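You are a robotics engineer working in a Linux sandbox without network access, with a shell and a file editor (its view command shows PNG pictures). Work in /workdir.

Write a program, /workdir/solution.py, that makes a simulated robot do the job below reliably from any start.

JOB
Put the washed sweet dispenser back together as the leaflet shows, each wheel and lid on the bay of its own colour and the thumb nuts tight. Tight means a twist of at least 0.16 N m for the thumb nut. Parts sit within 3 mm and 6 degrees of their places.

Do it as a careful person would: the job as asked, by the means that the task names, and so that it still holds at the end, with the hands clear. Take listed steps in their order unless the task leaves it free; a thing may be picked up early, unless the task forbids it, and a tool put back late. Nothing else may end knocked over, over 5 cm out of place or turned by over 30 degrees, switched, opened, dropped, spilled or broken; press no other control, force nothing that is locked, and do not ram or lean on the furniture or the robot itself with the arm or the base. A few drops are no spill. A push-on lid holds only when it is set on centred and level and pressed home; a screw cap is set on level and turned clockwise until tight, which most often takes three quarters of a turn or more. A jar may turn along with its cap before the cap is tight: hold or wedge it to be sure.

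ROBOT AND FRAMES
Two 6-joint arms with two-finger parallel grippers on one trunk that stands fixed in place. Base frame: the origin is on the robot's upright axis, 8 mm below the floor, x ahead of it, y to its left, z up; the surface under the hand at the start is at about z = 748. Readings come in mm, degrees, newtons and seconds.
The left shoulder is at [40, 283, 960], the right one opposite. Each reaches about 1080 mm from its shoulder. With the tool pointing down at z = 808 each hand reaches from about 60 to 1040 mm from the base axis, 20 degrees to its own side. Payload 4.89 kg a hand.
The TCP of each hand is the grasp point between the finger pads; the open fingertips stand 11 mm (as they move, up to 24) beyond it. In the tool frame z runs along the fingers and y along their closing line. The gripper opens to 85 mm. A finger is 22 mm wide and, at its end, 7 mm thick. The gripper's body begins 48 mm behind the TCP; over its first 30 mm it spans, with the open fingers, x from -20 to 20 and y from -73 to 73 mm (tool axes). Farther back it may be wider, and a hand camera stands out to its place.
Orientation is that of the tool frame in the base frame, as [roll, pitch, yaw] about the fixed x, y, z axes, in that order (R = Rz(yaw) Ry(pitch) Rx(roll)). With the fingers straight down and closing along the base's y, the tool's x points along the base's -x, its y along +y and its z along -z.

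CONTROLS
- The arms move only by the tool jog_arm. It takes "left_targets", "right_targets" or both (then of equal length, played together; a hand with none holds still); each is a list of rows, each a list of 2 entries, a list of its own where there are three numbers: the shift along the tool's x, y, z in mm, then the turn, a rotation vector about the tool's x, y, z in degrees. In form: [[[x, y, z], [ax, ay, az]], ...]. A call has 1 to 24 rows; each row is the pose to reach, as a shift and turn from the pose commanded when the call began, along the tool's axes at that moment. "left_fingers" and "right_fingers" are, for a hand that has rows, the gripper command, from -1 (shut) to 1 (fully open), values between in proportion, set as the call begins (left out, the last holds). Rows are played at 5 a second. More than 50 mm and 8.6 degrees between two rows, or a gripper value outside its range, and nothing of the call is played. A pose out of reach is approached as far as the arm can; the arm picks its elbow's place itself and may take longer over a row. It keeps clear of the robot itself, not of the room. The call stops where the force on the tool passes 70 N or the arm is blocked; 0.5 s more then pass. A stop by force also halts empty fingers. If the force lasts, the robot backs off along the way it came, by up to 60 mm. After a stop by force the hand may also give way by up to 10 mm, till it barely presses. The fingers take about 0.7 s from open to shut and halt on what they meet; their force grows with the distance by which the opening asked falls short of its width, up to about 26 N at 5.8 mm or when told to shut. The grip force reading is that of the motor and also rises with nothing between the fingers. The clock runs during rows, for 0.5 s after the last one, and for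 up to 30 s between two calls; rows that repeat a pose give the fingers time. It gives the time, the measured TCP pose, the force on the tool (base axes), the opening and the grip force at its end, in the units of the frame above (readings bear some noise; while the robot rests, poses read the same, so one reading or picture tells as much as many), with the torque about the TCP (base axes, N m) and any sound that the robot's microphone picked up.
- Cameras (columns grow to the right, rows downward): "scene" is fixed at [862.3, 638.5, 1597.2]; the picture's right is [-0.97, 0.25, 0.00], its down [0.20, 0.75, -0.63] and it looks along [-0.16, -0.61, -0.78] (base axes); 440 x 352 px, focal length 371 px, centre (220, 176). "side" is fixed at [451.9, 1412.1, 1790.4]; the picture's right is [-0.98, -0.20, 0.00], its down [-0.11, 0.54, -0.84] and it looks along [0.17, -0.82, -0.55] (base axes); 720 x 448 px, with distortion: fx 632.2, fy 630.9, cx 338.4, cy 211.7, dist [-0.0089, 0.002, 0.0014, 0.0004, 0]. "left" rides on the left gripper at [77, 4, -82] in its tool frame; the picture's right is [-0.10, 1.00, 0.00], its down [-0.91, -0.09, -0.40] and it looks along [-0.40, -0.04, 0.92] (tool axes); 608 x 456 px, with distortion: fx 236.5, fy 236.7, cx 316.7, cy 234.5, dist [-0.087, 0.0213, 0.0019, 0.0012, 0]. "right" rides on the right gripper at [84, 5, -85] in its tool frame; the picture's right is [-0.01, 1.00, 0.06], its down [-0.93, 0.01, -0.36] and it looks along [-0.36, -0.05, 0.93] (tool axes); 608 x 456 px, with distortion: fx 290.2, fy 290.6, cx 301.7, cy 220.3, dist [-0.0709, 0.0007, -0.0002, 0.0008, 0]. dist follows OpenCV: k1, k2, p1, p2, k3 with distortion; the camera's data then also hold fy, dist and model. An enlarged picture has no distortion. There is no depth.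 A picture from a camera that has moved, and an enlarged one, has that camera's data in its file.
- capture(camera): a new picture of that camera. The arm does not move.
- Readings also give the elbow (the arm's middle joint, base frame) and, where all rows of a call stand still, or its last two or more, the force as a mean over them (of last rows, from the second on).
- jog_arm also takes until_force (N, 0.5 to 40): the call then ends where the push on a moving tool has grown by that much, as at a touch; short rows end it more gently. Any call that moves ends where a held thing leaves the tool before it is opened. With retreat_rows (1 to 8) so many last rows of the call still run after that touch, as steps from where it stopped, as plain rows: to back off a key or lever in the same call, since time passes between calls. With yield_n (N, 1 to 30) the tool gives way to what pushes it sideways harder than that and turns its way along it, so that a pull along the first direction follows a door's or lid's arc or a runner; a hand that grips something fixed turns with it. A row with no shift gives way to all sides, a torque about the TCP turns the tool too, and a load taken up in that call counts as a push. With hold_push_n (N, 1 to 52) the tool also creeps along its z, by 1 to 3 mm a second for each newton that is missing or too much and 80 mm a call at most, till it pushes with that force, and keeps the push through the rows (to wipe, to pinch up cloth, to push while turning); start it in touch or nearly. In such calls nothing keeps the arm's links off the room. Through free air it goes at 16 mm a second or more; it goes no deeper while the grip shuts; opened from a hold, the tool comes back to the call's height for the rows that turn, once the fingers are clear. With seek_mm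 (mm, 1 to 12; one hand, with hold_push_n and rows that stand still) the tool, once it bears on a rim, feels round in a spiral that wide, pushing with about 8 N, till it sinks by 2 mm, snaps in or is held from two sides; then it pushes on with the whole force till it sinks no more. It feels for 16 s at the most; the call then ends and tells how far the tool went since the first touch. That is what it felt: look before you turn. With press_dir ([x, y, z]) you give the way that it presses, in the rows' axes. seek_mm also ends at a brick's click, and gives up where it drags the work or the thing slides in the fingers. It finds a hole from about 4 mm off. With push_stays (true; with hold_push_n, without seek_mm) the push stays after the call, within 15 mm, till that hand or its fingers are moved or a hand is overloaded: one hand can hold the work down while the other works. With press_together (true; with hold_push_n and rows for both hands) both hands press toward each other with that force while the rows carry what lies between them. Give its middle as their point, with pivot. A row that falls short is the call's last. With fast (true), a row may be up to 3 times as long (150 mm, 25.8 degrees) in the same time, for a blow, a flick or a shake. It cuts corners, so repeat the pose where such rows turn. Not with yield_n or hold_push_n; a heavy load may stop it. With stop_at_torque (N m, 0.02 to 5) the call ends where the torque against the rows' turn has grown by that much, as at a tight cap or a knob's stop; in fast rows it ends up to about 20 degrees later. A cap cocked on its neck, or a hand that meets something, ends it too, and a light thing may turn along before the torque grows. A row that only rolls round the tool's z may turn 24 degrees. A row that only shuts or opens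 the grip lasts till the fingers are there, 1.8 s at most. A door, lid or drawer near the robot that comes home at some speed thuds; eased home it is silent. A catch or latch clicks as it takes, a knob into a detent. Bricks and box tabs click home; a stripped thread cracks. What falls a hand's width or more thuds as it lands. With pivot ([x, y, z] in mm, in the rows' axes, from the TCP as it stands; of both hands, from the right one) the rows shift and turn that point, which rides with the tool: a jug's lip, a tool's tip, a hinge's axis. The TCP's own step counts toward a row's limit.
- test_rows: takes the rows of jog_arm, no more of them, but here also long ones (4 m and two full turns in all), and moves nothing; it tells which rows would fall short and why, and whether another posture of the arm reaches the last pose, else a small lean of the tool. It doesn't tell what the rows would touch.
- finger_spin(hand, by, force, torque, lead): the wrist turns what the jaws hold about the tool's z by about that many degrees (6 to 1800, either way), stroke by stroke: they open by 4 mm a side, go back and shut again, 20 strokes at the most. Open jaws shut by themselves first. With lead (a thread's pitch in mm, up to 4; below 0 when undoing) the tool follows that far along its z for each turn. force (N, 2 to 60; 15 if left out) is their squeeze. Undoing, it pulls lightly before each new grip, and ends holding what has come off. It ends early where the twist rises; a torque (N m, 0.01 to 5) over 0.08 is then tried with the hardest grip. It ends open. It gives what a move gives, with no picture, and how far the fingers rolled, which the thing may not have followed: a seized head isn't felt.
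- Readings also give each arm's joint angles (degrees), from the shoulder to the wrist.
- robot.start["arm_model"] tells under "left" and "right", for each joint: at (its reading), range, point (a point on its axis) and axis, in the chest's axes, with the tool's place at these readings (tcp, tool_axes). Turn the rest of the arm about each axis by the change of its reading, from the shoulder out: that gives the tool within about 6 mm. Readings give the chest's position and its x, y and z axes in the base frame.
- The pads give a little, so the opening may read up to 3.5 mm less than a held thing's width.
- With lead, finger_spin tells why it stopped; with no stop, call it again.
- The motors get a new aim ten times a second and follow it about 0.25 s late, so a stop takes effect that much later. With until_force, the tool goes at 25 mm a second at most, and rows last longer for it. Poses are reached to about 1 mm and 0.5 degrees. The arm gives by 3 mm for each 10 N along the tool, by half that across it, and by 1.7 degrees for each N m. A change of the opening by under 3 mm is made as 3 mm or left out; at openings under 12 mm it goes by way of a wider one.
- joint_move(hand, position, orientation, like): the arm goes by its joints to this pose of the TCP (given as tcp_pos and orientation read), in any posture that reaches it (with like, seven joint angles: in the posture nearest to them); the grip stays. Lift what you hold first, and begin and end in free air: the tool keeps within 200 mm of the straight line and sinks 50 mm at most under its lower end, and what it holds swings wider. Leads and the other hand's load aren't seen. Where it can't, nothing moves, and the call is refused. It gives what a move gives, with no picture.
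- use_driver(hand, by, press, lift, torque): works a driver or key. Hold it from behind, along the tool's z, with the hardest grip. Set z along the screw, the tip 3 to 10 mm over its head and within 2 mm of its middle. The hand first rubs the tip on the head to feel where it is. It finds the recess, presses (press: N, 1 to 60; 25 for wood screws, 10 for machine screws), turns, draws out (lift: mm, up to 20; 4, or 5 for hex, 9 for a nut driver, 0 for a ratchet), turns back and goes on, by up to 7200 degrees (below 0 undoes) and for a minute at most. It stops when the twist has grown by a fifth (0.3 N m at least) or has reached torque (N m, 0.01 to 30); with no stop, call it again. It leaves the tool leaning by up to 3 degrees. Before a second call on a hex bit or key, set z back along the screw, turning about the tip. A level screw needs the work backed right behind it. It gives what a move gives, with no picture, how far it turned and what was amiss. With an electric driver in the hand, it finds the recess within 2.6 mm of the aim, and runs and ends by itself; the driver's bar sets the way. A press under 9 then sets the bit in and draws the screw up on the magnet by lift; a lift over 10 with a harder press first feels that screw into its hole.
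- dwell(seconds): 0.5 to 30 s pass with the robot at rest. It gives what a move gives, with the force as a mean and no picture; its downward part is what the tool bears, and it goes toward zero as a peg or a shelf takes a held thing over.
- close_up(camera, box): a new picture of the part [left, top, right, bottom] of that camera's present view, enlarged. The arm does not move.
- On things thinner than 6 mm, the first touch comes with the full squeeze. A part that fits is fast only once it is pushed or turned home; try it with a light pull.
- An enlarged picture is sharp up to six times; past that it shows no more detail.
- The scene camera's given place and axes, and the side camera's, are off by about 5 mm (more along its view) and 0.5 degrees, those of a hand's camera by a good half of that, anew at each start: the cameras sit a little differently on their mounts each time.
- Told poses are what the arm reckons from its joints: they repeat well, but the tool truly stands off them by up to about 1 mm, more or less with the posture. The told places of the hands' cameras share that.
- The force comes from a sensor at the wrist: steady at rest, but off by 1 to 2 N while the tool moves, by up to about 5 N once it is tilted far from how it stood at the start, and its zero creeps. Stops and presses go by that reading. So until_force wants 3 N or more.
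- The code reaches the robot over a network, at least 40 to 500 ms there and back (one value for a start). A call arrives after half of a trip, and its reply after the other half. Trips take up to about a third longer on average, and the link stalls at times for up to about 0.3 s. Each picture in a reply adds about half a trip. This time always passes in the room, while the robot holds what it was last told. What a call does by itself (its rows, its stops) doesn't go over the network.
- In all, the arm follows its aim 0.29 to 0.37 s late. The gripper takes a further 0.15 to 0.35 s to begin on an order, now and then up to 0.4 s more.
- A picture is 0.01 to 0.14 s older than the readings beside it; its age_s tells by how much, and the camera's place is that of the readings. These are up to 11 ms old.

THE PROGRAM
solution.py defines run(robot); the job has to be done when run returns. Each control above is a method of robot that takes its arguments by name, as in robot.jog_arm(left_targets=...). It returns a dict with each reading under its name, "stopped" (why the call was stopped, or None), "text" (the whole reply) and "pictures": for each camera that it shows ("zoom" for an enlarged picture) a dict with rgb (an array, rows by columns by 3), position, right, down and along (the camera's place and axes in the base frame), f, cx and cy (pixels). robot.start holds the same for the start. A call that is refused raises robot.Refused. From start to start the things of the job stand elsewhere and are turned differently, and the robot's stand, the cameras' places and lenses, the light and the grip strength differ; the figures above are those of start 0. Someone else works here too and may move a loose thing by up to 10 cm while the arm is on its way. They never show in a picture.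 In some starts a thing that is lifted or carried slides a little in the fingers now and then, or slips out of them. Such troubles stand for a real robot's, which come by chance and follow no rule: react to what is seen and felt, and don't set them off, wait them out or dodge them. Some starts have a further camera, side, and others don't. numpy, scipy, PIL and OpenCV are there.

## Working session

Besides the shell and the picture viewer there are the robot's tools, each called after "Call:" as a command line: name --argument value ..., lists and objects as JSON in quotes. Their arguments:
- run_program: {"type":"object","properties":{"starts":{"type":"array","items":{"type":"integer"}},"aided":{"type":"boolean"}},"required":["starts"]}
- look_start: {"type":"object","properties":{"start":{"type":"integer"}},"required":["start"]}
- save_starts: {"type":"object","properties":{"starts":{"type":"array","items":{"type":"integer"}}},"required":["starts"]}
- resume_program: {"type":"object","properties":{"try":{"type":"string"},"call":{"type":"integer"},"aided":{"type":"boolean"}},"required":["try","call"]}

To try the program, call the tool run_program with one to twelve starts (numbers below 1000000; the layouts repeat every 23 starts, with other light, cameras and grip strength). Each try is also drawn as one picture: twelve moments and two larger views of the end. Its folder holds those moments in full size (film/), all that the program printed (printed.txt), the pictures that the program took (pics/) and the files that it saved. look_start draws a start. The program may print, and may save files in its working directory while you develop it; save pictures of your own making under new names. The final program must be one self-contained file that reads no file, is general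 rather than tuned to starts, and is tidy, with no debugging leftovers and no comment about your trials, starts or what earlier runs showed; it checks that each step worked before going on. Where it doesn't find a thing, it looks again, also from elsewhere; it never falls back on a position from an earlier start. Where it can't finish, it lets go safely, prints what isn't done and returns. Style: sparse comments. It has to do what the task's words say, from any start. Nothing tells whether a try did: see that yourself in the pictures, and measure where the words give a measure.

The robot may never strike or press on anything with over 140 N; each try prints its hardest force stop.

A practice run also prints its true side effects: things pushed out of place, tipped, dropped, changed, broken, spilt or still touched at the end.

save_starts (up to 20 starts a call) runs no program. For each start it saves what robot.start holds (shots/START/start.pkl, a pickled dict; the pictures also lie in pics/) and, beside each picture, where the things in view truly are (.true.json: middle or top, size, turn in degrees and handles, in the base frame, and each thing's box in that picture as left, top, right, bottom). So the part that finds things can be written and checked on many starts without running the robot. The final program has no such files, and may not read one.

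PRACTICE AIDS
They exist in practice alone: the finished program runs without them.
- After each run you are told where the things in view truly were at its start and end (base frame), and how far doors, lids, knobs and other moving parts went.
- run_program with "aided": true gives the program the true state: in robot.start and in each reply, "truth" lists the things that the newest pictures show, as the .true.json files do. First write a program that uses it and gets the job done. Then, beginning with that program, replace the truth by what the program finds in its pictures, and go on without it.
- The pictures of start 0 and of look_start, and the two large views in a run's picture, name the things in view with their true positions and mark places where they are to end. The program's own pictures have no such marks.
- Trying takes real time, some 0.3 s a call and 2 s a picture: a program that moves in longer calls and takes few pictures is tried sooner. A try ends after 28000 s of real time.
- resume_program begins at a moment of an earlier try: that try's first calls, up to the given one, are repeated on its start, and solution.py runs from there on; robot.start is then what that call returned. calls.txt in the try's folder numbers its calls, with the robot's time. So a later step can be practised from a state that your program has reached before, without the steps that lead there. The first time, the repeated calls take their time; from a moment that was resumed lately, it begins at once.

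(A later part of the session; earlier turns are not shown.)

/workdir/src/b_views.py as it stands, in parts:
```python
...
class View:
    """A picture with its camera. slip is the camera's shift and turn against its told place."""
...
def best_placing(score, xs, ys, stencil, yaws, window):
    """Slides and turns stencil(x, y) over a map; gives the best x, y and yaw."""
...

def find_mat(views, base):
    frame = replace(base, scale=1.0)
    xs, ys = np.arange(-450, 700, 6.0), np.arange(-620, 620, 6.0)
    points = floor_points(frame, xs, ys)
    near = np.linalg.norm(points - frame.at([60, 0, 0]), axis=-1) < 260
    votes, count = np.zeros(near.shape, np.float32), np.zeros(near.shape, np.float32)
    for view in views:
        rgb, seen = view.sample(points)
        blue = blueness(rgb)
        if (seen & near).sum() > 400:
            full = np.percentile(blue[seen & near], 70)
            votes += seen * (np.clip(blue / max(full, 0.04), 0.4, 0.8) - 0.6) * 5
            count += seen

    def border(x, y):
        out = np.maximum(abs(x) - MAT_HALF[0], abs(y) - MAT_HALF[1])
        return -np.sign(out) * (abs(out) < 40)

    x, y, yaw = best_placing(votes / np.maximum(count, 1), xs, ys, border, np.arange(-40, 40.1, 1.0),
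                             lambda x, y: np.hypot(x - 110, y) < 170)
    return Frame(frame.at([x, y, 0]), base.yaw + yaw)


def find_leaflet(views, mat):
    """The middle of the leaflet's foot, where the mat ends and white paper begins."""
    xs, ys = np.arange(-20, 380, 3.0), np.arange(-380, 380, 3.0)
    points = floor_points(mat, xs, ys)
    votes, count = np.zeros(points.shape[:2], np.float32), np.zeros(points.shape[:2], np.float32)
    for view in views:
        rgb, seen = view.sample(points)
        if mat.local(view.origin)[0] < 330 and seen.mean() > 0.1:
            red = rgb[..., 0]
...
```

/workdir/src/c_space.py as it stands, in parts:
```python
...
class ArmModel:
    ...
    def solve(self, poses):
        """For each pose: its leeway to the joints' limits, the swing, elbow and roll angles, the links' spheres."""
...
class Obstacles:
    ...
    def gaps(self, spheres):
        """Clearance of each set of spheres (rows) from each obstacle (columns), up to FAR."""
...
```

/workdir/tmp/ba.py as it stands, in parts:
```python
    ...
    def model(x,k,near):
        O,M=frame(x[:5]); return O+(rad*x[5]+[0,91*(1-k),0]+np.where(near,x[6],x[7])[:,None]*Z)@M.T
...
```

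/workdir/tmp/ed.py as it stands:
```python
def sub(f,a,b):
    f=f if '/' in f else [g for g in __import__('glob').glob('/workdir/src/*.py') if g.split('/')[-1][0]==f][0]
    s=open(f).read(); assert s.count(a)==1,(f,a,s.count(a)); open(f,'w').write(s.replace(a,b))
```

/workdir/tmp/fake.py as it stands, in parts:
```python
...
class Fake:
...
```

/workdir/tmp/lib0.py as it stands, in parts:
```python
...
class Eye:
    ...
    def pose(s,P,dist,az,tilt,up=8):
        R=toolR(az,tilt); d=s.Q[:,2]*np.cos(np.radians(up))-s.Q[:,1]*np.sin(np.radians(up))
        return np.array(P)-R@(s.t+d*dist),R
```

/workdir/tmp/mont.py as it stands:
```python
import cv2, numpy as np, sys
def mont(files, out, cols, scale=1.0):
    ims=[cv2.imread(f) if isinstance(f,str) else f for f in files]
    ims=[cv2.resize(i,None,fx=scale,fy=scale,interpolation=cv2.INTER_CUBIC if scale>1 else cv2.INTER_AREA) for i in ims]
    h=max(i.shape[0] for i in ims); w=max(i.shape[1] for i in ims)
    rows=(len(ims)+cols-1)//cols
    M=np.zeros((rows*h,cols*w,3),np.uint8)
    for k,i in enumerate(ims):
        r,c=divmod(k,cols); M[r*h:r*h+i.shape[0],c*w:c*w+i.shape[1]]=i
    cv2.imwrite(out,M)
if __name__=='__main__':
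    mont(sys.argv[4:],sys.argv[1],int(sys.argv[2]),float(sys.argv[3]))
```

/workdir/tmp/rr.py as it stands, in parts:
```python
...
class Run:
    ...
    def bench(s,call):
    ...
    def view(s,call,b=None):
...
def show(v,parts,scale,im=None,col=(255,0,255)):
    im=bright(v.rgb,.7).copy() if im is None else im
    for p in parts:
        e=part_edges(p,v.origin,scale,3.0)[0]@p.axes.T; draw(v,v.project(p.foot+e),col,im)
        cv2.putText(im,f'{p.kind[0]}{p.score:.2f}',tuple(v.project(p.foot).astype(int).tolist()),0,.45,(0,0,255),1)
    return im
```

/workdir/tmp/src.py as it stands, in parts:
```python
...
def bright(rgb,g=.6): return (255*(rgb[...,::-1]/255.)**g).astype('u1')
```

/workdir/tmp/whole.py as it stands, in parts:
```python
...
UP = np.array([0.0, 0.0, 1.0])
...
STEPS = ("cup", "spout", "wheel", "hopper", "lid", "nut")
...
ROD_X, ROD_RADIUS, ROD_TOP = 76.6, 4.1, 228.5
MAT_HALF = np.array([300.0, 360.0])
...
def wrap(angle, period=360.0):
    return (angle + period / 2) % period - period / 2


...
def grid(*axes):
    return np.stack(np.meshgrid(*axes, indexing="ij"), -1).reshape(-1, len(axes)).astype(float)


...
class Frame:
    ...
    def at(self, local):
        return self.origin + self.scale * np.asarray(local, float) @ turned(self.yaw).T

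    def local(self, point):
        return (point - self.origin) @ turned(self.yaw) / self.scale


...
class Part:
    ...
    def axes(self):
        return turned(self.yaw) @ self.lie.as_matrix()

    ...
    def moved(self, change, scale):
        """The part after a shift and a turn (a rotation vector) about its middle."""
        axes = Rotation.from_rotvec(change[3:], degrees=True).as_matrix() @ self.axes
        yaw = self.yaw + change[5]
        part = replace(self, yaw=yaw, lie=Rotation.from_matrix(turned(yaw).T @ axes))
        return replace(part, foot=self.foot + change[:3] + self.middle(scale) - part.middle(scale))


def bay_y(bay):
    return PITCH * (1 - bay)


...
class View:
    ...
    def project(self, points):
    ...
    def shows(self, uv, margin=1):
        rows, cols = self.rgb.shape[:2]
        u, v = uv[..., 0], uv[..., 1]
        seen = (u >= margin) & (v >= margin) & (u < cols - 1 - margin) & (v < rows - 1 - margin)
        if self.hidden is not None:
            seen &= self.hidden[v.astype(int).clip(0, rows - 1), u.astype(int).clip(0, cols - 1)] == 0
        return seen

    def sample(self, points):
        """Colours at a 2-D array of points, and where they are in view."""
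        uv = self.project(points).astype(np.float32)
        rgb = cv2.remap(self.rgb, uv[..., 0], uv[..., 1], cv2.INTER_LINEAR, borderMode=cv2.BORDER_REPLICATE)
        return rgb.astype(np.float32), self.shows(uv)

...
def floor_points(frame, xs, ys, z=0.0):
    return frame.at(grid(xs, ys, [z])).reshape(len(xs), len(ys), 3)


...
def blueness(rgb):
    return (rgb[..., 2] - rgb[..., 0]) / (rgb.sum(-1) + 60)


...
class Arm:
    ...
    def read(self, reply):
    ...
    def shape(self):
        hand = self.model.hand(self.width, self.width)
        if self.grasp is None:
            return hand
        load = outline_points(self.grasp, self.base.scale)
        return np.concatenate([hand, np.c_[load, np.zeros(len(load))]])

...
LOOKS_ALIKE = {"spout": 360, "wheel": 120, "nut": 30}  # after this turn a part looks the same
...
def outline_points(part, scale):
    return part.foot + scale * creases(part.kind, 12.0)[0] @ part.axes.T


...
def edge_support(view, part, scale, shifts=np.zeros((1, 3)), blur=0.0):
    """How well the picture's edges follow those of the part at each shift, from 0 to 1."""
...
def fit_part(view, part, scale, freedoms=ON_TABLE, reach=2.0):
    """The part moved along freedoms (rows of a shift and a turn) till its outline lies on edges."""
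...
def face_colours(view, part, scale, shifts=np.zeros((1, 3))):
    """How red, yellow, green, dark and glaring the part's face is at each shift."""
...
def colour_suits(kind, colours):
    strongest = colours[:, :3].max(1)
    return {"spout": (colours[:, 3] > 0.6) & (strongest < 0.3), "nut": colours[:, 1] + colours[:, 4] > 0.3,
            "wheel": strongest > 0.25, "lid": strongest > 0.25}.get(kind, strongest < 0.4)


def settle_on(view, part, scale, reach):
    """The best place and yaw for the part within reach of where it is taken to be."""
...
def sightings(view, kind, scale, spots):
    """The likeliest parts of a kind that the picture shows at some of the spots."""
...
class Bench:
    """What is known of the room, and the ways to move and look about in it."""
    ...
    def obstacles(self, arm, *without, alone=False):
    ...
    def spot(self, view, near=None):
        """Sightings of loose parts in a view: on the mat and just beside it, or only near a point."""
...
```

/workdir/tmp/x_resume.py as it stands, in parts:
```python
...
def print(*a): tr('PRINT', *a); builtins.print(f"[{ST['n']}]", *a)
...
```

```bash
cd /workdir && grep -n -B8 -A3 "leant" runs/020_start7/trace.txt | cut -c1-300; echo; grep -v jog_arm runs/020_start0/trace.txt | tail -32 | cut -c1-260
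```

```text
130-[268 732s]   in hand hopper 0.37 [ 0.6 -0.  -0.2] [-0.   0.1 -0. ] err [0.2 0.4 0. ] tilt 0 dyaw -2.6
131-[272 745s]    jog_arm r [ 711.2 -366.6  930. ] F [-0.6  0.3  0.2] w 60.8 stopped in row 15 (right hand): the force on the tool changed by as much as was asked; the commanded pose now lies on the row's line, as far along as the tool got
132-[272 745s]   down hopper [0.6 0.9 1. ]
133-[273 747s]    jog_arm r [ 711.1 -366.6  930. ] F [-0.7  0.3  0.2] w 70.8 
134-[276 752s] MOVE lid red [ 744.1 -267.9  733. ] -> (0, [711.0, -365.0, 926.0]) right grip [ 0.1  0.8 27.7 80.  -6. ] cost 2
135-[277 758s]    jog_arm r [ 744.3 -266.7  861.1] F [-0.5  0.7  0.5] w 78.7 
136-[279 763s]    jog_arm r [ 743.9 -266.7  789.2] F [-0.7  0.6  0.6] w 78.7 
137-[280 763s]   seen lid 0.73 [-0.2 -0.1  0. ] err [-1.1 -0.   0.3] tilt 0 dyaw 6.0
138:[281 766s]    jog_arm r [ 744.9 -267.8  764.3] F [-0.3  0.4  0.6] w 78.7 the right forearm leant on something, up to 20 N
139:[282 769s]    jog_arm r [ 743.9 -267.   763.5] F [-0.3  0.3  0.1] w 61.9 the right forearm leant on something, up to 22 N
140:[283 770s]    jog_arm r [ 744.3 -267.5  763.4] F [0.1 0.6 0.7] w 61.9 the right forearm leant on something, up to 23 N
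141:[284 773s]    jog_arm r [ 744.3 -266.8  858.1] F [-1.2  0.  -0.1] w 61.9 the right forearm leant on something, up to 21 N
142-[286 777s]   in hand lid 0.68 [-0.4 -0.  -0.5] [-0.   0.2 -0. ] err [-0.  -0.6  0.7] tilt 0 dyaw 2.7
143-[289 785s]    jog_arm r [ 711.8 -363.8  957.2] F [-0.3  0.8  1.1] w 61.6 stopped in row 7 (right hand): the force on the tool changed by as much as was asked; the commanded pose now lies on the row's line, as far along as the tool got
144-[289 785s]   down lid [0.6 0.3 1. ]

[310 797s]   seen hopper 0.50 [ 0.5 -0.6  0. ] err [0.2 0.9 0.2] tilt 0 dyaw -9.3
[316 809s]   in hand hopper 0.29 [ 0.5  0.  -0.3] [-0. -0.  0.] err [0.6 0.4 0.7] tilt 0 dyaw -9.8
[320 820s]   down hopper [-0.1 -0.4  0.9]
[324 827s] MOVE lid red [629.5  -0.3 748. ] -> (0, [848.0, 58.0, 939.0]) left grip [ -0.8   0.3  27.8 160.   -6. ] cost 2
[329 840s]   seen lid 0.77 [ 0.3 -0.   0. ] err [-0.2  0.7  0.2] tilt 0 dyaw -2.8
[335 852s]   in hand lid 0.76 [-0.4  0.  -0.3] [-0.  0. -0.] err [-0.2  0.   0.5] tilt 0 dyaw -2.9
[339 860s]   down lid [ 0.5 -0.5  0.4]
[341 863s] MOVE lid yellow [ 778.7 -232.2  748. ] -> (1, [832.0, -30.0, 939.0]) right grip [ -0.7  -0.6  27.8 220.   -6. ] cost 2
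[346 879s]   seen lid 0.85 [ 0.7 -0.   0. ] err [0.4 0.7 0.2] tilt 0 dyaw -5.1
[352 892s]   in hand lid 0.80 [-0.  -0.  -1.2] [-0.  -0.1  0. ] err [-0.4  0.6  0.9] tilt 0 dyaw -5.6
[356 900s]   down lid [-0.  -0.2  1.2]
[358 903s] MOVE lid green [ 678.6 -272.4  748. ] -> (2, [815.0, -119.0, 939.0]) right grip [ -0.7  -0.6  27.8 220.   -6. ] cost 2
[362 912s]   seen lid 0.82 [ 0.4 -0.1  0. ] err [0.  0.4 0.2] tilt 0 dyaw 8.5
[368 925s]   in hand lid 0.81 [ 0.2  0.  -0.4] [-0.  -0.1  0. ] err [ 0.1 -0.1  0.1] tilt 1 dyaw 8.0
[372 932s]   down lid [ 0.3 -0.2  0.5]
[377 943s] MOVE nut None [ 575.6 -246.7  748. ] -> (2, [815.0, -119.0, 964.0]) right grip [  0.    0.   26.6 150.    0. ] cost 6
[382 956s]   seen nut 0.89 [0.6 0.1 0. ] 
[388 968s]   in hand nut 0.81 [ 0.2  0.  -0.1] [ 0.  -0.1  0. ] 
[396 988s]   down nut [0.3 0.  8. ]
[397 1056s]    finger_spin r [ 815.4 -119.1  993.8] F [-0.4  1.1 -0.1] w 44.8 fingers rolled: 1030.0 | strokes: 7
[398 1122s]    finger_spin r [ 816.1 -119.1  990.6] F [-0.8 -0.6 -0.2] w 44.8 fingers rolled: 900.0 | strokes: 6
[399 1160s]    finger_spin r [ 815.  -119.5  989.9] F [-1.1  0.6 -0.1] w 44.8 fingers rolled: 237.0 | strokes: 4 | stopped: the twist at the wrist rose to the torque asked for
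[401 1162s] MOVE nut None [772.8 208.4 748. ] -> (1, [832.0, -30.0, 964.0]) right grip [ -2.   -3.5  28.8 240.  -18. ] cost 26
[405 1174s]   seen nut 0.91 [0.7 0.2 0. ] 
[411 1185s]   in hand nut 0.76 [ 1.1  0.  -0.4] [ 0.  -0.7 -0. ] 
[419 1206s]   down nut [-0.3 -0.3  8.4]
[521 1474s] MOVE nut None [792.7 292.4 748. ] -> (0, [848.0, 58.0, 964.0]) left grip [ -3.5  -2.   28.8 210.  -18. ] cost 26
[527 1492s]   seen nut 0.83 [ 0.6 -0.4  0. ] err [ 0.3 -0.  -0.4] tilt 0 dyaw 14.5
[533 1504s]   in hand nut 0.81 [-1.6  0.   0.9] [-0.  -0.2  0. ] err [ 0.2  0.1 -0.9] tilt 0 dyaw 6.7
[541 1525s]   down nut [-0.4 -0.8  8. ]
[692 1867s] PRINT The dispenser is assembled.
[692 1867s] cpu 146.311898752
```

```bash
cd /workdir/tmp && cat src.py fake.py | head -120; cat > t1.py <<'E'
from rr import *
R=Run('020_start7'); b,a,v=R.view(280)
p=a.pose.copy(); p[2]=763.5; print(p)
lee,sw,bend,roll,links=a.model.solve(p[None]); print(lee,sw,bend,roll)
room=b.obstacles(a)
g=room.gaps(links[0][:,None])
for s,x in zip(links[0],g): print(s.round(),x.min().round(1),x.argmin())
print([b.base.at([ROD_X,bay_y(i),ROD_TOP]) for i in range(3)], b.leaflet,b.mat)
E
python3 t1.py
```

```text
import sys,pickle,json,time,glob; sys.path.insert(0,'/workdir/tmp')
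_files=sorted(glob.glob('/workdir/src/[a-z]_*.py'))
open('/workdir/tmp/whole.py','w').write(''.join(open(f).read() for f in _files))
from whole import *
from mont import mont
np.set_printoptions(suppress=True,linewidth=200,precision=2)
def draw(view,uv,col=(255,0,255),im=None,k=1):
    if im is None: im=cv2.resize(view.rgb[...,::-1],None,fx=k,fy=k,interpolation=cv2.INTER_CUBIC)
    for p in np.reshape(uv,(-1,2)):
        if abs(p).max()<5000: cv2.circle(im,tuple((((p+.5)*k-.5)*8).round().astype(int).tolist()),8,col,-1,cv2.LINE_AA,3)
    return im
NAMES={'catch cup':'cup','spout':'spout','portion wheel':'wheel','hopper':'hopper','hopper lid':'lid','thumb nut':'nut'}
def truth(s):
    T={}
    for f in glob.glob(f'/workdir/shots/{s%23}/pics/*.true.json'):
        for t in json.load(open(f))['things']: T[(t['name'],tuple(t['centre']))]=t
    out=[]
    for t in T.values():
        k=NAMES[t['name']]; foot=np.array(t['centre'][:2]+t['foot_top_z'][:1]); yaw=t['yaw']
        if k=='spout': yaw+=90; foot=foot-5.5*level(np.array(yaw))
        out.append(Part(k,foot,yaw,score=t['size'][2]))
    return out
def runlog(s,run='008'): return pickle.load(open(f'/workdir/runs/{run}_start{s}/log.pkl','rb'))
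S12=[0,1,2,3,4,5,7,9,10,11,13,17]
def unpack(pk,slip):
    p,h=pk; p=dict(p); p['rgb']=cv2.imdecode(p['rgb'],1); return View(p,slip,cv2.imdecode(h,0))
def bright(rgb,g=.6): return (255*(rgb[...,::-1]/255.)**g).astype('u1')
# kinematic stand-in for the robot: checks planning and call limits offline
from src import *
class Fake:
    class Refused(Exception): pass
    def __init__(s,start):
        s.start=pickle.load(open(f'/workdir/shots/{start}/start.pkl','rb')); s.r={k:v for k,v in s.start.items() if k!='pictures'}; s.t=0; s.calls=0
    def jog_arm(s,**kw):
        for side in ('left','right'):
            rows=kw.get(side+'_targets')
            if rows is None: continue
            assert len(rows)<=24
            p=np.array(s.r[side+'_tcp_pos']); R=Rotation.from_euler('xyz',s.r[side+'_orientation'],degrees=True)
            last=(np.zeros(3),Rotation.identity())
            for sh,rv in rows:
                q=Rotation.from_rotvec(rv,degrees=True)
                assert np.linalg.norm(sh-last[0])<=50 and np.degrees((last[1].inv()*q).magnitude())<=8.6,(sh,rv,last)
                last=(np.array(sh),q)
            s.r[side+'_tcp_pos']=p+R.apply(last[0]); s.r[side+'_orientation']=(R*last[1]).as_euler('xyz',degrees=True)
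            if side+'_fingers' in kw: s.r[side+'_width']=(kw[side+'_fingers']+1)*42.5 or getattr(s,'hold',0)
            s.t+=len(rows)/5+0.8; s.calls+=1
        return dict(s.r)
    def close_up(s,camera,box):
        return dict(pictures=dict(zoom=dict(s.start['pictures'][camera])))
[ 743.9  -266.7   763.5    80.26   -6.1 ]
[245.85] [3.69] [85.54] [103.5]
[ 141. -276. 1050.   62.] 40.0 2
[ 176. -274. 1085.   62.] 40.0 2
[ 211. -272. 1120.   62.] 40.0 2
[ 246. -270. 1155.   62.] 40.0 2
[ 281. -267. 1191.   62.] 40.0 2
[ 316. -265. 1226.   62.] 40.0 2
[ 350. -263. 1261.   62.] 40.0 2
[ 350. -261. 1261.   62.] 40.0 2
[ 354. -318. 1261.   62.] 40.0 2
[ 358. -376. 1261.   62.] 40.0 2
[ 359. -394. 1261.   43.] 40.0 2
[ 382. -392. 1241.   43.] 40.0 2
[ 405. -391. 1222.   43.] 40.0 2
[ 428. -389. 1202.   43.] 40.0 2
[ 451. -388. 1183.   43.] 40.0 2
[ 473. -386. 1163.   43.] 40.0 2
[ 496. -385. 1144.   43.] 40.0 2
[ 519. -383. 1124.   43.] 40.0 2
[ 542. -382. 1104.   43.] 40.0 2
[ 565. -380. 1085.   43.] 40.0 2
[ 588. -379. 1065.   43.] 40.0 2
[ 611. -377. 1046.   43.] 40.0 2
[ 634. -376. 1026.   43.] 40.0 2
[ 657. -375. 1007.   43.] 23.6 34
[ 658. -394. 1007.   44.] 27.0 34
[ 656. -365. 1007.   44.] 22.3 34
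[ 654. -336. 1007.   44.] 29.3 34
[ 652. -306. 1007.   44.] 40.0 2
[ 650. -277. 1007.   44.] 40.0 2
[ 648. -248. 1007.   44.] 40.0 2
[ 639. -248. 1007.   44.] 40.0 2
[ 668. -246. 1006.   44.] 40.0 2
[ 698. -245. 1005.   44.] 40.0 2
[ 728. -243. 1005.   44.] 40.0 2
[ 758. -241. 1004.   44.] 40.0 2
[array([ 711.38, -364.66,  964.45]), array([ 683.83, -451.75,  964.45]), array([ 656.29, -538.84,  964.45])] Frame(origin=array([ 859.17, -567.21,  733.04]), yaw=np.float64(325.4487094749804), scale=np.float64(1.1)) Frame(origin=array([ 612.6 , -399.85,  733.04]), yaw=np.float64(325.4487094749804), scale=1.0)
```

```bash
cd /workdir/tmp && cp -r ../src ../tmp/src_020 && cat > e1.py <<'E'
from ed import sub
sub('a','''UP = np.array([0.0, 0.0, 1.0])
''','''UP, UPRIGHT = np.array([0.0, 0.0, 1.0]), Rotation.identity()
''')
sub('a','lie: Rotation = Rotation.identity()','lie: Rotation = UPRIGHT')
sub('a','''    def middle(self, scale):''','''    @property
    def tip(self):
        return np.degrees(np.arctan2(*self.lie.apply(UP)[::2]))

    def middle(self, scale):''')
sub('c','lie=Rotation.identity()','lie=UPRIGHT')
sub('f','''ON_TABLE = np.eye(6)[[0, 1, 5]]
''','''ON_TABLE = np.eye(6)[[0, 1, 5]]
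# How else a part can rest: turned about its own axis, then tipped about y.
RESTS = {"cup": [(0, 85.5), (0, 180)], "wheel": [(0, 90)], "spout": [(0, 90), (0, -90), (99, 90), (-99, 90), (0, 186), (0, 221)]}
LIES = {kind: [UPRIGHT, *Rotation.from_euler("zy", RESTS.get(kind, [(0, 90), (0, 180)]), degrees=True)] for kind in STEPS}
''')
sub('f','''def part_edges(''','''def resting(part, spot, scale):
    """The part, turned as it is, on the table with its middle over a spot."""
    under = np.r_[part.middle(scale)[:2], outline_points(part, scale)[:, 2].min()]
    return replace(part, foot=part.foot + spot - under)


def turnings(part, scale, step):
    """The part at each yaw at which it looks different."""
    lying = abs(part.axes[2, 2]) < 0.5
    turns = np.arange(0, 360 if lying else LOOKS_ALIKE.get(part.kind, step), step / 2.5 if part.kind == "hopper" and lying else step)
    return [part.moved(np.r_[0, 0, 0, 0, 0, turn], scale) for turn in turns]


def part_edges(''')
sub('f','''    trials = [part.moved(np.r_[0, 0, 0, 0, 0, turn], scale) for turn in np.arange(0, LOOKS_ALIKE.get(part.kind, 10), 10.0)]
''','''    trials = turnings(part, scale, 10.0)
''')
sub('f','''def sightings(view, kind, scale, spots):''','''def sightings(view, kind, lie, scale, spots):''')
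sub('f','''        here = np.flatnonzero(cells == cell)
        part = Part(kind, spots[here].mean(0))
        here = here[colour_suits(kind, face_colours(view, part, scale, spots[here] - part.foot))]
        for yaw in np.arange(0, LOOKS_ALIKE.get(kind, 20), 20.0) if len(here) else ():
            support[here] = np.maximum(support[here], edge_support(view, replace(part, yaw=yaw), scale, spots[here] - part.foot, 1.5))
''','''        members = np.flatnonzero(cells == cell)
        centre = spots[members].mean(0)
        for part in turnings(resting(Part(kind, centre, lie=lie), centre, scale), scale, 20.0):
            here = members[colour_suits(kind, face_colours(view, part, scale, spots[members] - centre))]
            if len(here):
                support[here] = np.maximum(support[here], edge_support(view, part, scale, spots[here] - centre, 1.5))
''')
sub('f','''        foot = spots[np.argmax(support)]
        support[np.linalg.norm(spots - foot, axis=1) < 25] = 0
        part = settle_on(view, Part(kind, foot), scale, 3.0)
''','''        spot = spots[np.argmax(support)]
        support[np.linalg.norm(spots - spot, axis=1) < 25] = 0
        part = settle_on(view, resting(Part(kind, spot, lie=lie), spot, scale), scale, 3.0)
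''')
sub('g','sightings(view, kind, self.scale','sightings(view, kind, UPRIGHT, self.scale')
E
python3 e1.py; cat > t1.py <<'E'
from rr import *
ims=[]
for name,lo,hi in (('020_start1',314,350),('020_start4',232,262)):
    R=Run(name)
    for c in [c for c in R.pics if lo<c<hi][:10]:
        b,a,v=R.view(c); spots=b.mat.at(grid(np.arange(-300, 300, 3.0), np.arange(-360, 470, 3.0), [0]))
        t=time.time(); up=b.spot(v); t1=time.time()
        S=sightings(v,'hopper',LIES['hopper'][1],b.scale,spots); S.sort(key=lambda p:-p.score)
        print(name,c,f'{t1-t:.1f} {time.time()-t1:.1f}',[(p.middle(b.scale)[:2].round().tolist(),round(p.yaw%360),round(p.score,2)) for p in S[:3]])
        if S and S[0].score>.3: ims.append(show(v,S[:1],b.scale))
cv2.imwrite('a.png',mont(ims[:6],3))
E
python3 t1.py; cat mont.py
```

```text
020_start1 316 0.7 7.3 [([543.0, -372.0], 160, np.float64(0.32)), ([339.0, -154.0], 317, np.float64(0.18)), ([519.0, -388.0], 84, np.float64(0.17))]
020_start1 318 0.8 7.4 [([564.0, -341.0], 181, np.float64(0.23)), ([646.0, -345.0], 360, np.float64(0.22)), ([696.0, -359.0], 209, np.float64(0.21))]
020_start1 320 0.9 9.3 [([1069.0, -50.0], 90, np.float64(0.26)), ([1069.0, -141.0], 90, np.float64(0.23)), ([1069.0, -290.0], 90, np.float64(0.19))]
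020_start1 322 0.8 7.5 [([1095.0, -329.0], 246, np.float64(0.33)), ([1121.0, -251.0], 66, np.float64(0.29)), ([1072.0, -201.0], 87, np.float64(0.21))]
020_start1 324 1.1 9.6 [([876.0, -356.0], 40, np.float64(0.29)), ([1006.0, -563.0], 180, np.float64(0.27)), ([1006.0, -172.0], 180, np.float64(0.26))]
020_start1 326 0.6 10.2 [([794.0, -597.0], 353, np.float64(0.46)), ([816.0, -496.0], 355, np.float64(0.43)), ([798.0, -558.0], 355, np.float64(0.43))]
020_start1 328 0.6 10.6 [([595.0, -533.0], 354, np.float64(0.43)), ([688.0, -480.0], 174, np.float64(0.4)), ([675.0, -572.0], 173, np.float64(0.4))]
020_start1 330 0.6 10.1 [([381.0, -482.0], 352, np.float64(0.46)), ([482.0, -458.0], 172, np.float64(0.42)), ([530.0, -444.0], 69, np.float64(0.29))]
020_start1 334 0.7 6.5 [([366.0, -49.0], 270, np.float64(0.22)), ([375.0, -190.0], 180, np.float64(0.17)), ([375.0, -125.0], 179, np.float64(0.16))]
020_start1 336 0.9 6.7 [([510.0, -171.0], 0, np.float64(0.27)), ([510.0, -243.0], 1, np.float64(0.22)), ([378.0, -49.0], 269, np.float64(0.22))]
020_start4 236 0.8 9.9 [([440.0, -99.0], 43, np.float64(0.24)), ([484.0, -146.0], 44, np.float64(0.2)), ([499.0, -162.0], 47, np.float64(0.19))]
020_start4 238 0.7 10.2 [([643.0, 78.0], 135, np.float64(0.13)), ([717.0, -165.0], 59, np.float64(0.13)), ([667.0, 101.0], 133, np.float64(0.1))]
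020_start4 241 1.0 10.8 [([1014.0, 300.0], 133, np.float64(0.3)), ([1033.0, 33.0], 95, np.float64(0.3)), ([1068.0, 243.0], 313, np.float64(0.28))]
020_start4 243 1.1 8.8 [([1221.0, 208.0], 114, np.float64(0.36)), ([1015.0, 300.0], 133, np.float64(0.26)), ([1128.0, 293.0], 37, np.float64(0.21))]
020_start4 245 1.2 10.2 [([1239.0, 202.0], 141, np.float64(0.25)), ([1148.0, 276.0], 63, np.float64(0.21)), ([1030.0, 241.0], 268, np.float64(0.2))]
020_start4 247 0.9 12.4 [([982.0, -227.0], 37, np.float64(0.63)), ([1074.0, -265.0], 41, np.float64(0.44)), ([1135.0, -207.0], 220, np.float64(0.34))]
020_start4 249 0.7 11.4 [([1055.0, -182.0], 127, np.float64(0.33)), ([938.0, -269.0], 306, np.float64(0.32)), ([947.0, -13.0], 151, np.float64(0.3))]
020_start4 251 0.8 10.0 [([896.0, -301.0], 306, np.float64(0.27)), ([852.0, -238.0], 121, np.float64(0.23)), ([883.0, -400.0], 221, np.float64(0.22))]
020_start4 255 0.6 6.1 [([440.0, -112.0], 133, np.float64(0.24)), ([483.0, -72.0], 131, np.float64(0.19)), ([642.0, 78.0], 132, np.float64(0.18))]
020_start4 257 0.6 8.9 [([723.0, -168.0], 56, np.float64(0.16)), ([551.0, -9.0], 133, np.float64(0.16)), ([683.0, -145.0], 236, np.float64(0.16))]
import cv2, numpy as np, sys
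def mont(files, out, cols, scale=1.0):
    ims=[cv2.imread(f) if isinstance(f,str) else f for f in files]
    ims=[cv2.resize(i,None,fx=scale,fy=scale,interpolation=cv2.INTER_CUBIC if scale>1 else cv2.INTER_AREA) for i in ims]
    h=max(i.shape[0] for i in ims); w=max(i.shape[1] for i in ims)
    rows=(len(ims)+cols-1)//cols
    M=np.zeros((rows*h,cols*w,3),np.uint8)
    for k,i in enumerate(ims):
        r,c=divmod(k,cols); M[r*h:r*h+i.shape[0],c*w:c*w+i.shape[1]]=i
    cv2.imwrite(out,M)
if __name__=='__main__':
    mont(sys.argv[4:],sys.argv[1],int(sys.argv[2]),float(sys.argv[3]))Traceback (most recent call last):
  File "/workdir/tmp/t1.py", line 11, in <module>
    cv2.imwrite('a.png',mont(ims[:6],3))
                        ~~~~^^^^^^^^^^^
TypeError: mont() missing 1 required positional argument: 'cols'
```

```bash
cd /workdir/tmp && cat > t1.py <<'E'
from rr import *
ims=[]
for name,lo,hi,xy in (('020_start1',314,388,(542,-372)),('020_start4',232,307,(1019,116))):
    R=Run(name); n=0
    for c in [c for c in R.pics if lo<c<=hi]:
        b,a,v=R.view(c); spot=np.r_[xy,b.table]
        if not v.shows(v.project(spot+30*UP),40): continue
        p=settle_on(v,resting(Part('hopper',spot,lie=LIES['hopper'][1]),spot,b.scale),b.scale,4.5)
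        q=fit_part(v,p.moved(np.r_[0,0,0,0,0,180],b.scale),b.scale)
        print(name,c,p.middle(b.scale)[:2].round(),round(p.yaw%360),round(p.score,2),round(q.score,2))
        u,w=v.project(spot+30*UP).astype(int); im=cv2.copyMakeBorder(np.hstack([bright(v.rgb,.8)]),110,110,110,110,0)[w:w+220,u:u+220]
        im2=cv2.copyMakeBorder(show(v,[p],b.scale),110,110,110,110,0)[w:w+220,u:u+220]
        n+=1
        if n<=6: ims+=[im,im2]
mont(ims,'a.png',6)
E
python3 t1.py
```

```text
020_start1 328 [ 543. -372.] 339 0.24 0.18
020_start1 330 [ 543. -372.] 340 0.33 0.31
020_start1 346 [ 543. -371.] 339 0.49 0.49
020_start1 350 [ 543. -372.] 339 0.47 0.46
020_start1 352 [ 543. -372.] 340 0.5 0.46
020_start1 354 [ 543. -371.] 339 0.49 0.36
020_start1 376 [ 543. -372.] 159 0.32 0.29
020_start1 378 [ 543. -372.] 159 0.32 0.33
020_start1 382 [ 543. -370.] 159 0.22 0.24
020_start1 384 [ 543. -372.] 339 0.28 0.23
020_start4 241 [1019.  116.] 276 0.37 0.31
020_start4 243 [1019.  116.] 277 0.29 0.23
020_start4 245 [1019.  116.] 277 0.31 0.21
020_start4 247 [1019.  116.] 277 0.32 0.23
020_start4 263 [1016.  115.] 276 0.31 0.31
020_start4 265 [1019.  115.] 277 0.39 0.35
020_start4 287 [1018.  116.] 98 0.36 0.43
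020_start4 293 [1017.  115.] 276 0.26 0.2
```

View /workdir/tmp/a.png

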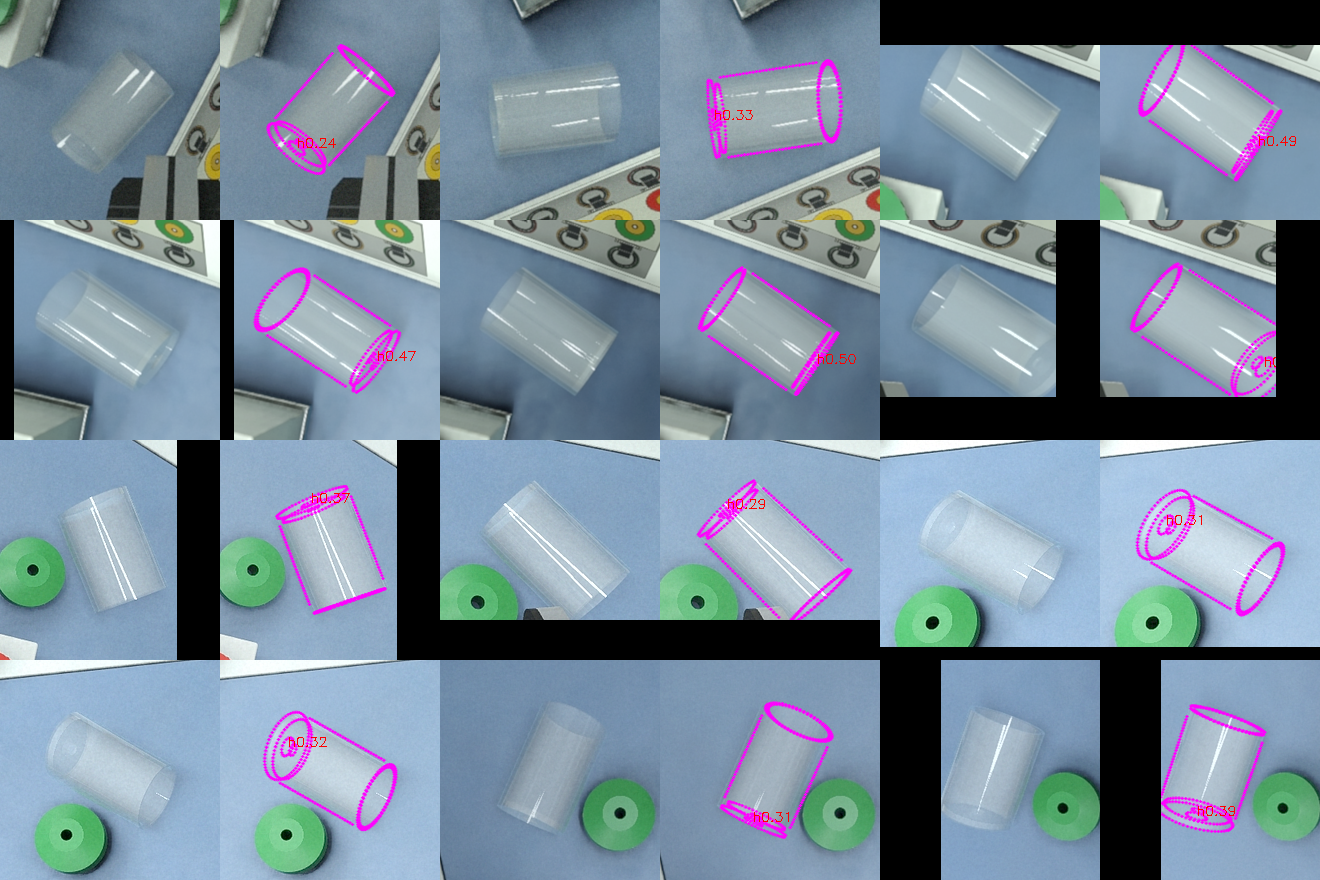

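```bash
cd /workdir/tmp && cat > t1.py <<'E'
from rr import *
def cover(views,mat):
    xs,ys=(np.arange(6-h,h-5,3.0) for h in MAT_HALF)
    pts=floor_points(mat,xs,ys,10.0)
    bare=np.zeros(pts.shape[:2],np.float32); cnt=0*bare
    for v in views:
        rgb,seen=v.sample(pts); rgb=cv2.blur(rgb,(3,3))
        blue=blueness(rgb)
        if seen.mean()>.03:
            pick=seen&(blue>np.percentile(blue[seen],50))
            ref=np.median(rgb[pick],0)
            ratio=(rgb+10)/(ref+10)
            hue=(1-ratio.min(-1)/ratio.max(-1))/(1-(ref[0]+10)/(ref[2]+10))
            like=np.clip(1-hue,0,1)*(ratio.min(-1)>.5)
            bare=np.maximum(bare,like*seen); cnt+=seen
    return np.where(cnt>0,bare,.25)
ims=[]
for name,lo,hi in (('020_start1',314,331),('020_start4',232,252),('020_start5',471,490),('020_start7',69,90),('020_start3',119,138),('020_start0',52,72),('020_start14',53,72),('020_start5',269,290)):
    R=Run(name); V=[R.view(c)[2] for c in R.pics if lo<c<=hi]; b=R.bench(hi+60)
    ims.append(cv2.cvtColor(np.uint8(255*cover(V,b.mat)),8)); print(len(V))
mont(ims,'a.png',4,1.4)
E
python3 t1.py
```

```text
8
8
8
10
8
8
8
9
```

View /workdir/tmp/a.png

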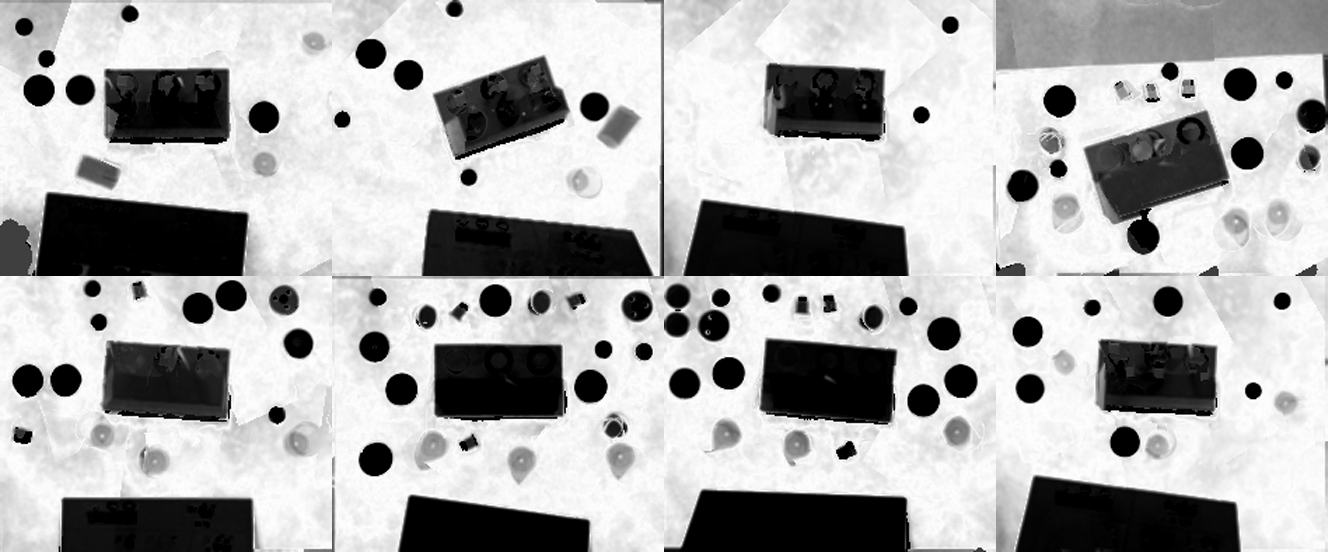

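```bash
cd /workdir/tmp && cat > e1.py <<'E'
from ed import sub
s=open('/workdir/src/b_views.py').read()
i,j=s.index('def find_mat('),s.index('def find_leaflet(')
sub('b',s[i:j],'''def bare_mat(views, base, points):
    """How much each point looks like the mat, from 0 to 1, in the view where it does most; -1 where none shows it."""
    probes = floor_points(base, np.arange(-130, 260, 8.0), np.arange(-290, 291, 8.0))
    bare = np.full(points.shape[:2], -1, np.float32)
    for view in views:
        rgb, seen = view.sample(probes)
        if seen.sum() > 150:
            rgb = rgb[seen]
            usual = np.median(rgb[blueness(rgb) >= np.percentile(blueness(rgb), 55)], 0) + 10
            rgb, seen = view.sample(points)
            ratio = (cv2.blur(rgb, (3, 3)) + 10) / usual
            cast = (1 - ratio.min(-1) / ratio.max(-1)) / max(1 - usual[0] / usual[2], 0.01)
            likeness = np.clip(1 - cast, 0, 1) * (ratio.min(-1) > 0.5)
            bare = np.maximum(bare, np.where(seen, likeness, -1))
    return bare


def find_mat(views, base):
    """Its back edge is left out, since the leaflet hides it."""
    frame = replace(base, scale=1.0)
    xs, ys = np.arange(-450, 700, 6.0), np.arange(-620, 620, 6.0)
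    bare = bare_mat(views, base, floor_points(frame, xs, ys))

    def border(x, y):
        out = np.maximum(-x - MAT_HALF[0], abs(y) - MAT_HALF[1])
        return -np.sign(out) * (abs(out) < 40) * (x < 200)

    x, y, yaw = best_placing((bare.clip(0.5, 0.9) - 0.7) * (bare >= 0), xs, ys, border, np.arange(-40, 40.1, 1.0),
                             lambda x, y: np.hypot(x - 110, y) < 170)
    return Frame(frame.at([x, y, 0]), base.yaw + yaw)


''')
E
python3 e1.py; ls ../shots; cat > t2.py <<'E'
from rr import *
import os
ims=[]
for name in sorted(os.listdir('../runs')):
    if not name.startswith(('014','020')): continue
    R=Run(name); c0=[r[1] for r in R.rec if r[0]=='survey'][0]; b=R.bench(c0)
    C=[c for c in R.pics if c<=c0]
    def view(c):
        f=R.pics[c]; p=json.load(open(f[:-3]+'json')); p['rgb']=cv2.imread(f)[...,::-1].copy()
        return R.view(c,b)[2] if c in R.zooms else View(p)
    V=[view(c) for c in C]
    mat=find_mat(V[12:20],b.base); lf=find_leaflet(V[:20],mat)
    print(name,len(V),'mat in base',replace(b.base,scale=1).local(mat.origin)[:2].round(),round(wrap(mat.yaw-b.base.yaw)),'vs old',mat.local(b.mat.origin)[:2].round(),'leaflet',mat.local(lf.origin)[:2].round(),round(lf.yaw-mat.yaw),lf.scale,lf.local(b.leaflet.origin)[:2].round())
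    xs,ys=np.arange(-350,350,3.0),np.arange(-410,410,3.0)
    im=cv2.cvtColor(np.uint8(255*abs(bare_mat(V[12:20],b.base,floor_points(mat,xs,ys)).clip(-.2))),8)
    px=lambda P:((mat.local(P)[:,[1,0]]+[410,350])/3).round().astype(np.int32)
    cv2.polylines(im,[px(mat.at(np.array([[-1,-1,0],[1,-1,0],[1,1,0],[-1,1,0]])*[300,360,0]))],True,(0,0,255)); cv2.polylines(im,[px(lf.at([[0,-200,0],[0,200,0]]))],False,(0,200,0),2)
    ims.append(im)
mont(ims,'a.png',5)
for s in sorted(map(int,os.listdir('../shots'))):
    b=Bench(Fake(s)); print(s,replace(b.base,scale=1).local(b.mat.origin)[:2].round(),round(wrap(b.mat.yaw-b.base.yaw)),b.mat.local(b.leaflet.origin)[:2].round(),end=' | ')
E
python3 t2.py
```

```text
0
1
10
11
12
13
14
15
16
17
18
19
2
23
24
27
28
3
34
4
46
5
50
57
6
7
8
9
014_start10 20 mat in base [132.  -8.] -3 vs old [-6. -0.] leaflet [162.  34.] -7 1.02 [-1. -4.]
014_start11 20 mat in base [114.  22.] 23 vs old [-6.  2.] leaflet [171.  64.] -9 1.09 [ 3. -2.]
014_start13 20 mat in base [120.  -2.] 0 vs old [-6. -0.] leaflet [178. -24.] 3 1.04 [-0. -3.]
014_start2 20 mat in base [120.  16.] 5 vs old [-6.  1.] leaflet [183.   8.] 8 1.02 [1. 3.]
014_start3 20 mat in base [114.   4.] 4 vs old [0. 0.] leaflet [184. -19.] 0 1.03 [3. 5.]
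014_start7 20 mat in base [126. -14.] -15 vs old [-138.    6.] leaflet [156.  -2.] -2 1.1 [ 3. -2.]
020_start0 20 mat in base [120.  -2.] 0 vs old [-6. -0.] leaflet [203.   2.] -8 0.94 [-0.  0.]
020_start1 32 mat in base [120.  -2.] 0 vs old [-6. -0.] leaflet [138. -32.] -6 1.09 [0. 0.]
020_start13 20 mat in base [120.  -2.] 0 vs old [-6. -0.] leaflet [178. -22.] 3 1.05 [ 0. -0.]
020_start14 20 mat in base [114.   4.] 4 vs old [0. 6.] leaflet [180. -48.] -2 1.07 [ 0. -3.]
020_start3 20 mat in base [114.   4.] 4 vs old [0. 0.] leaflet [187. -14.] 0 1.03 [0. 0.]
020_start4 20 mat in base [102. -32.] -20 vs old [-2.  6.] leaflet [178.  74.] -5 1.1 [1. 2.]
020_start5 20 mat in base [120.  10.] 3 vs old [0. 6.] leaflet [167. -59.] -8 1.1 [0. 1.]
020_start7 20 mat in base [126. -14.] -14 vs old [-138.    9.] leaflet [160.  -7.] -3 1.1 [-1.  2.]
0 [108.   4.] 2 [215.   1.] | 1 [120.  -8.] 0 [139. -35.] | 2 [120.  22.] 4 [179.  -1.] | 3 [96. 10.] 6 [196. -20.] | 4 [ 90. -14.] -18 [189.  76.] | 5 [120.  16.] 3 [162. -57.] | 6 [114.  -2.] 0 [204.  -5.] | 7 [114.   4.] -13 [168.  -8.] | 8 [114.  28.] 9 [185.  -5.] | 9 [108.  -8.] -5 [186. -60.] | 10 [120.   4.] -3 [170.  36.] | 11 [120.  34.] 24 [162.  64.] | 12 [120.   4.] 0 [148.  36.] | 13 [114.  -8.] 0 [187. -27.] | 14 [108.   4.] 5 [190. -49.] | 15 [108.  16.] 11 [175.  45.] | 16 [90.  4.] 0 [196. -28.] | 17 [108.  -2.] -5 [178.  16.] | 18 [114.   4.] 0 [198. -70.] | 19 [96.  4.] 0 [166.   5.] | 23 [114.   4.] 0 [209.   8.] | 24 [120.   4.] 0 [140. -38.] | 27 [ 96. -26.] -19 [177.  82.] | 28 [120.  16.] 0 [172. -44.] | 34 [120.  10.] 22 [173.  72.] | 46 [108.  -2.] 0 [212.  10.] | 50 [ 84. -26.] -19 [182.  90.] | 57 [102.  34.] 24 [179.  70.] | 
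```

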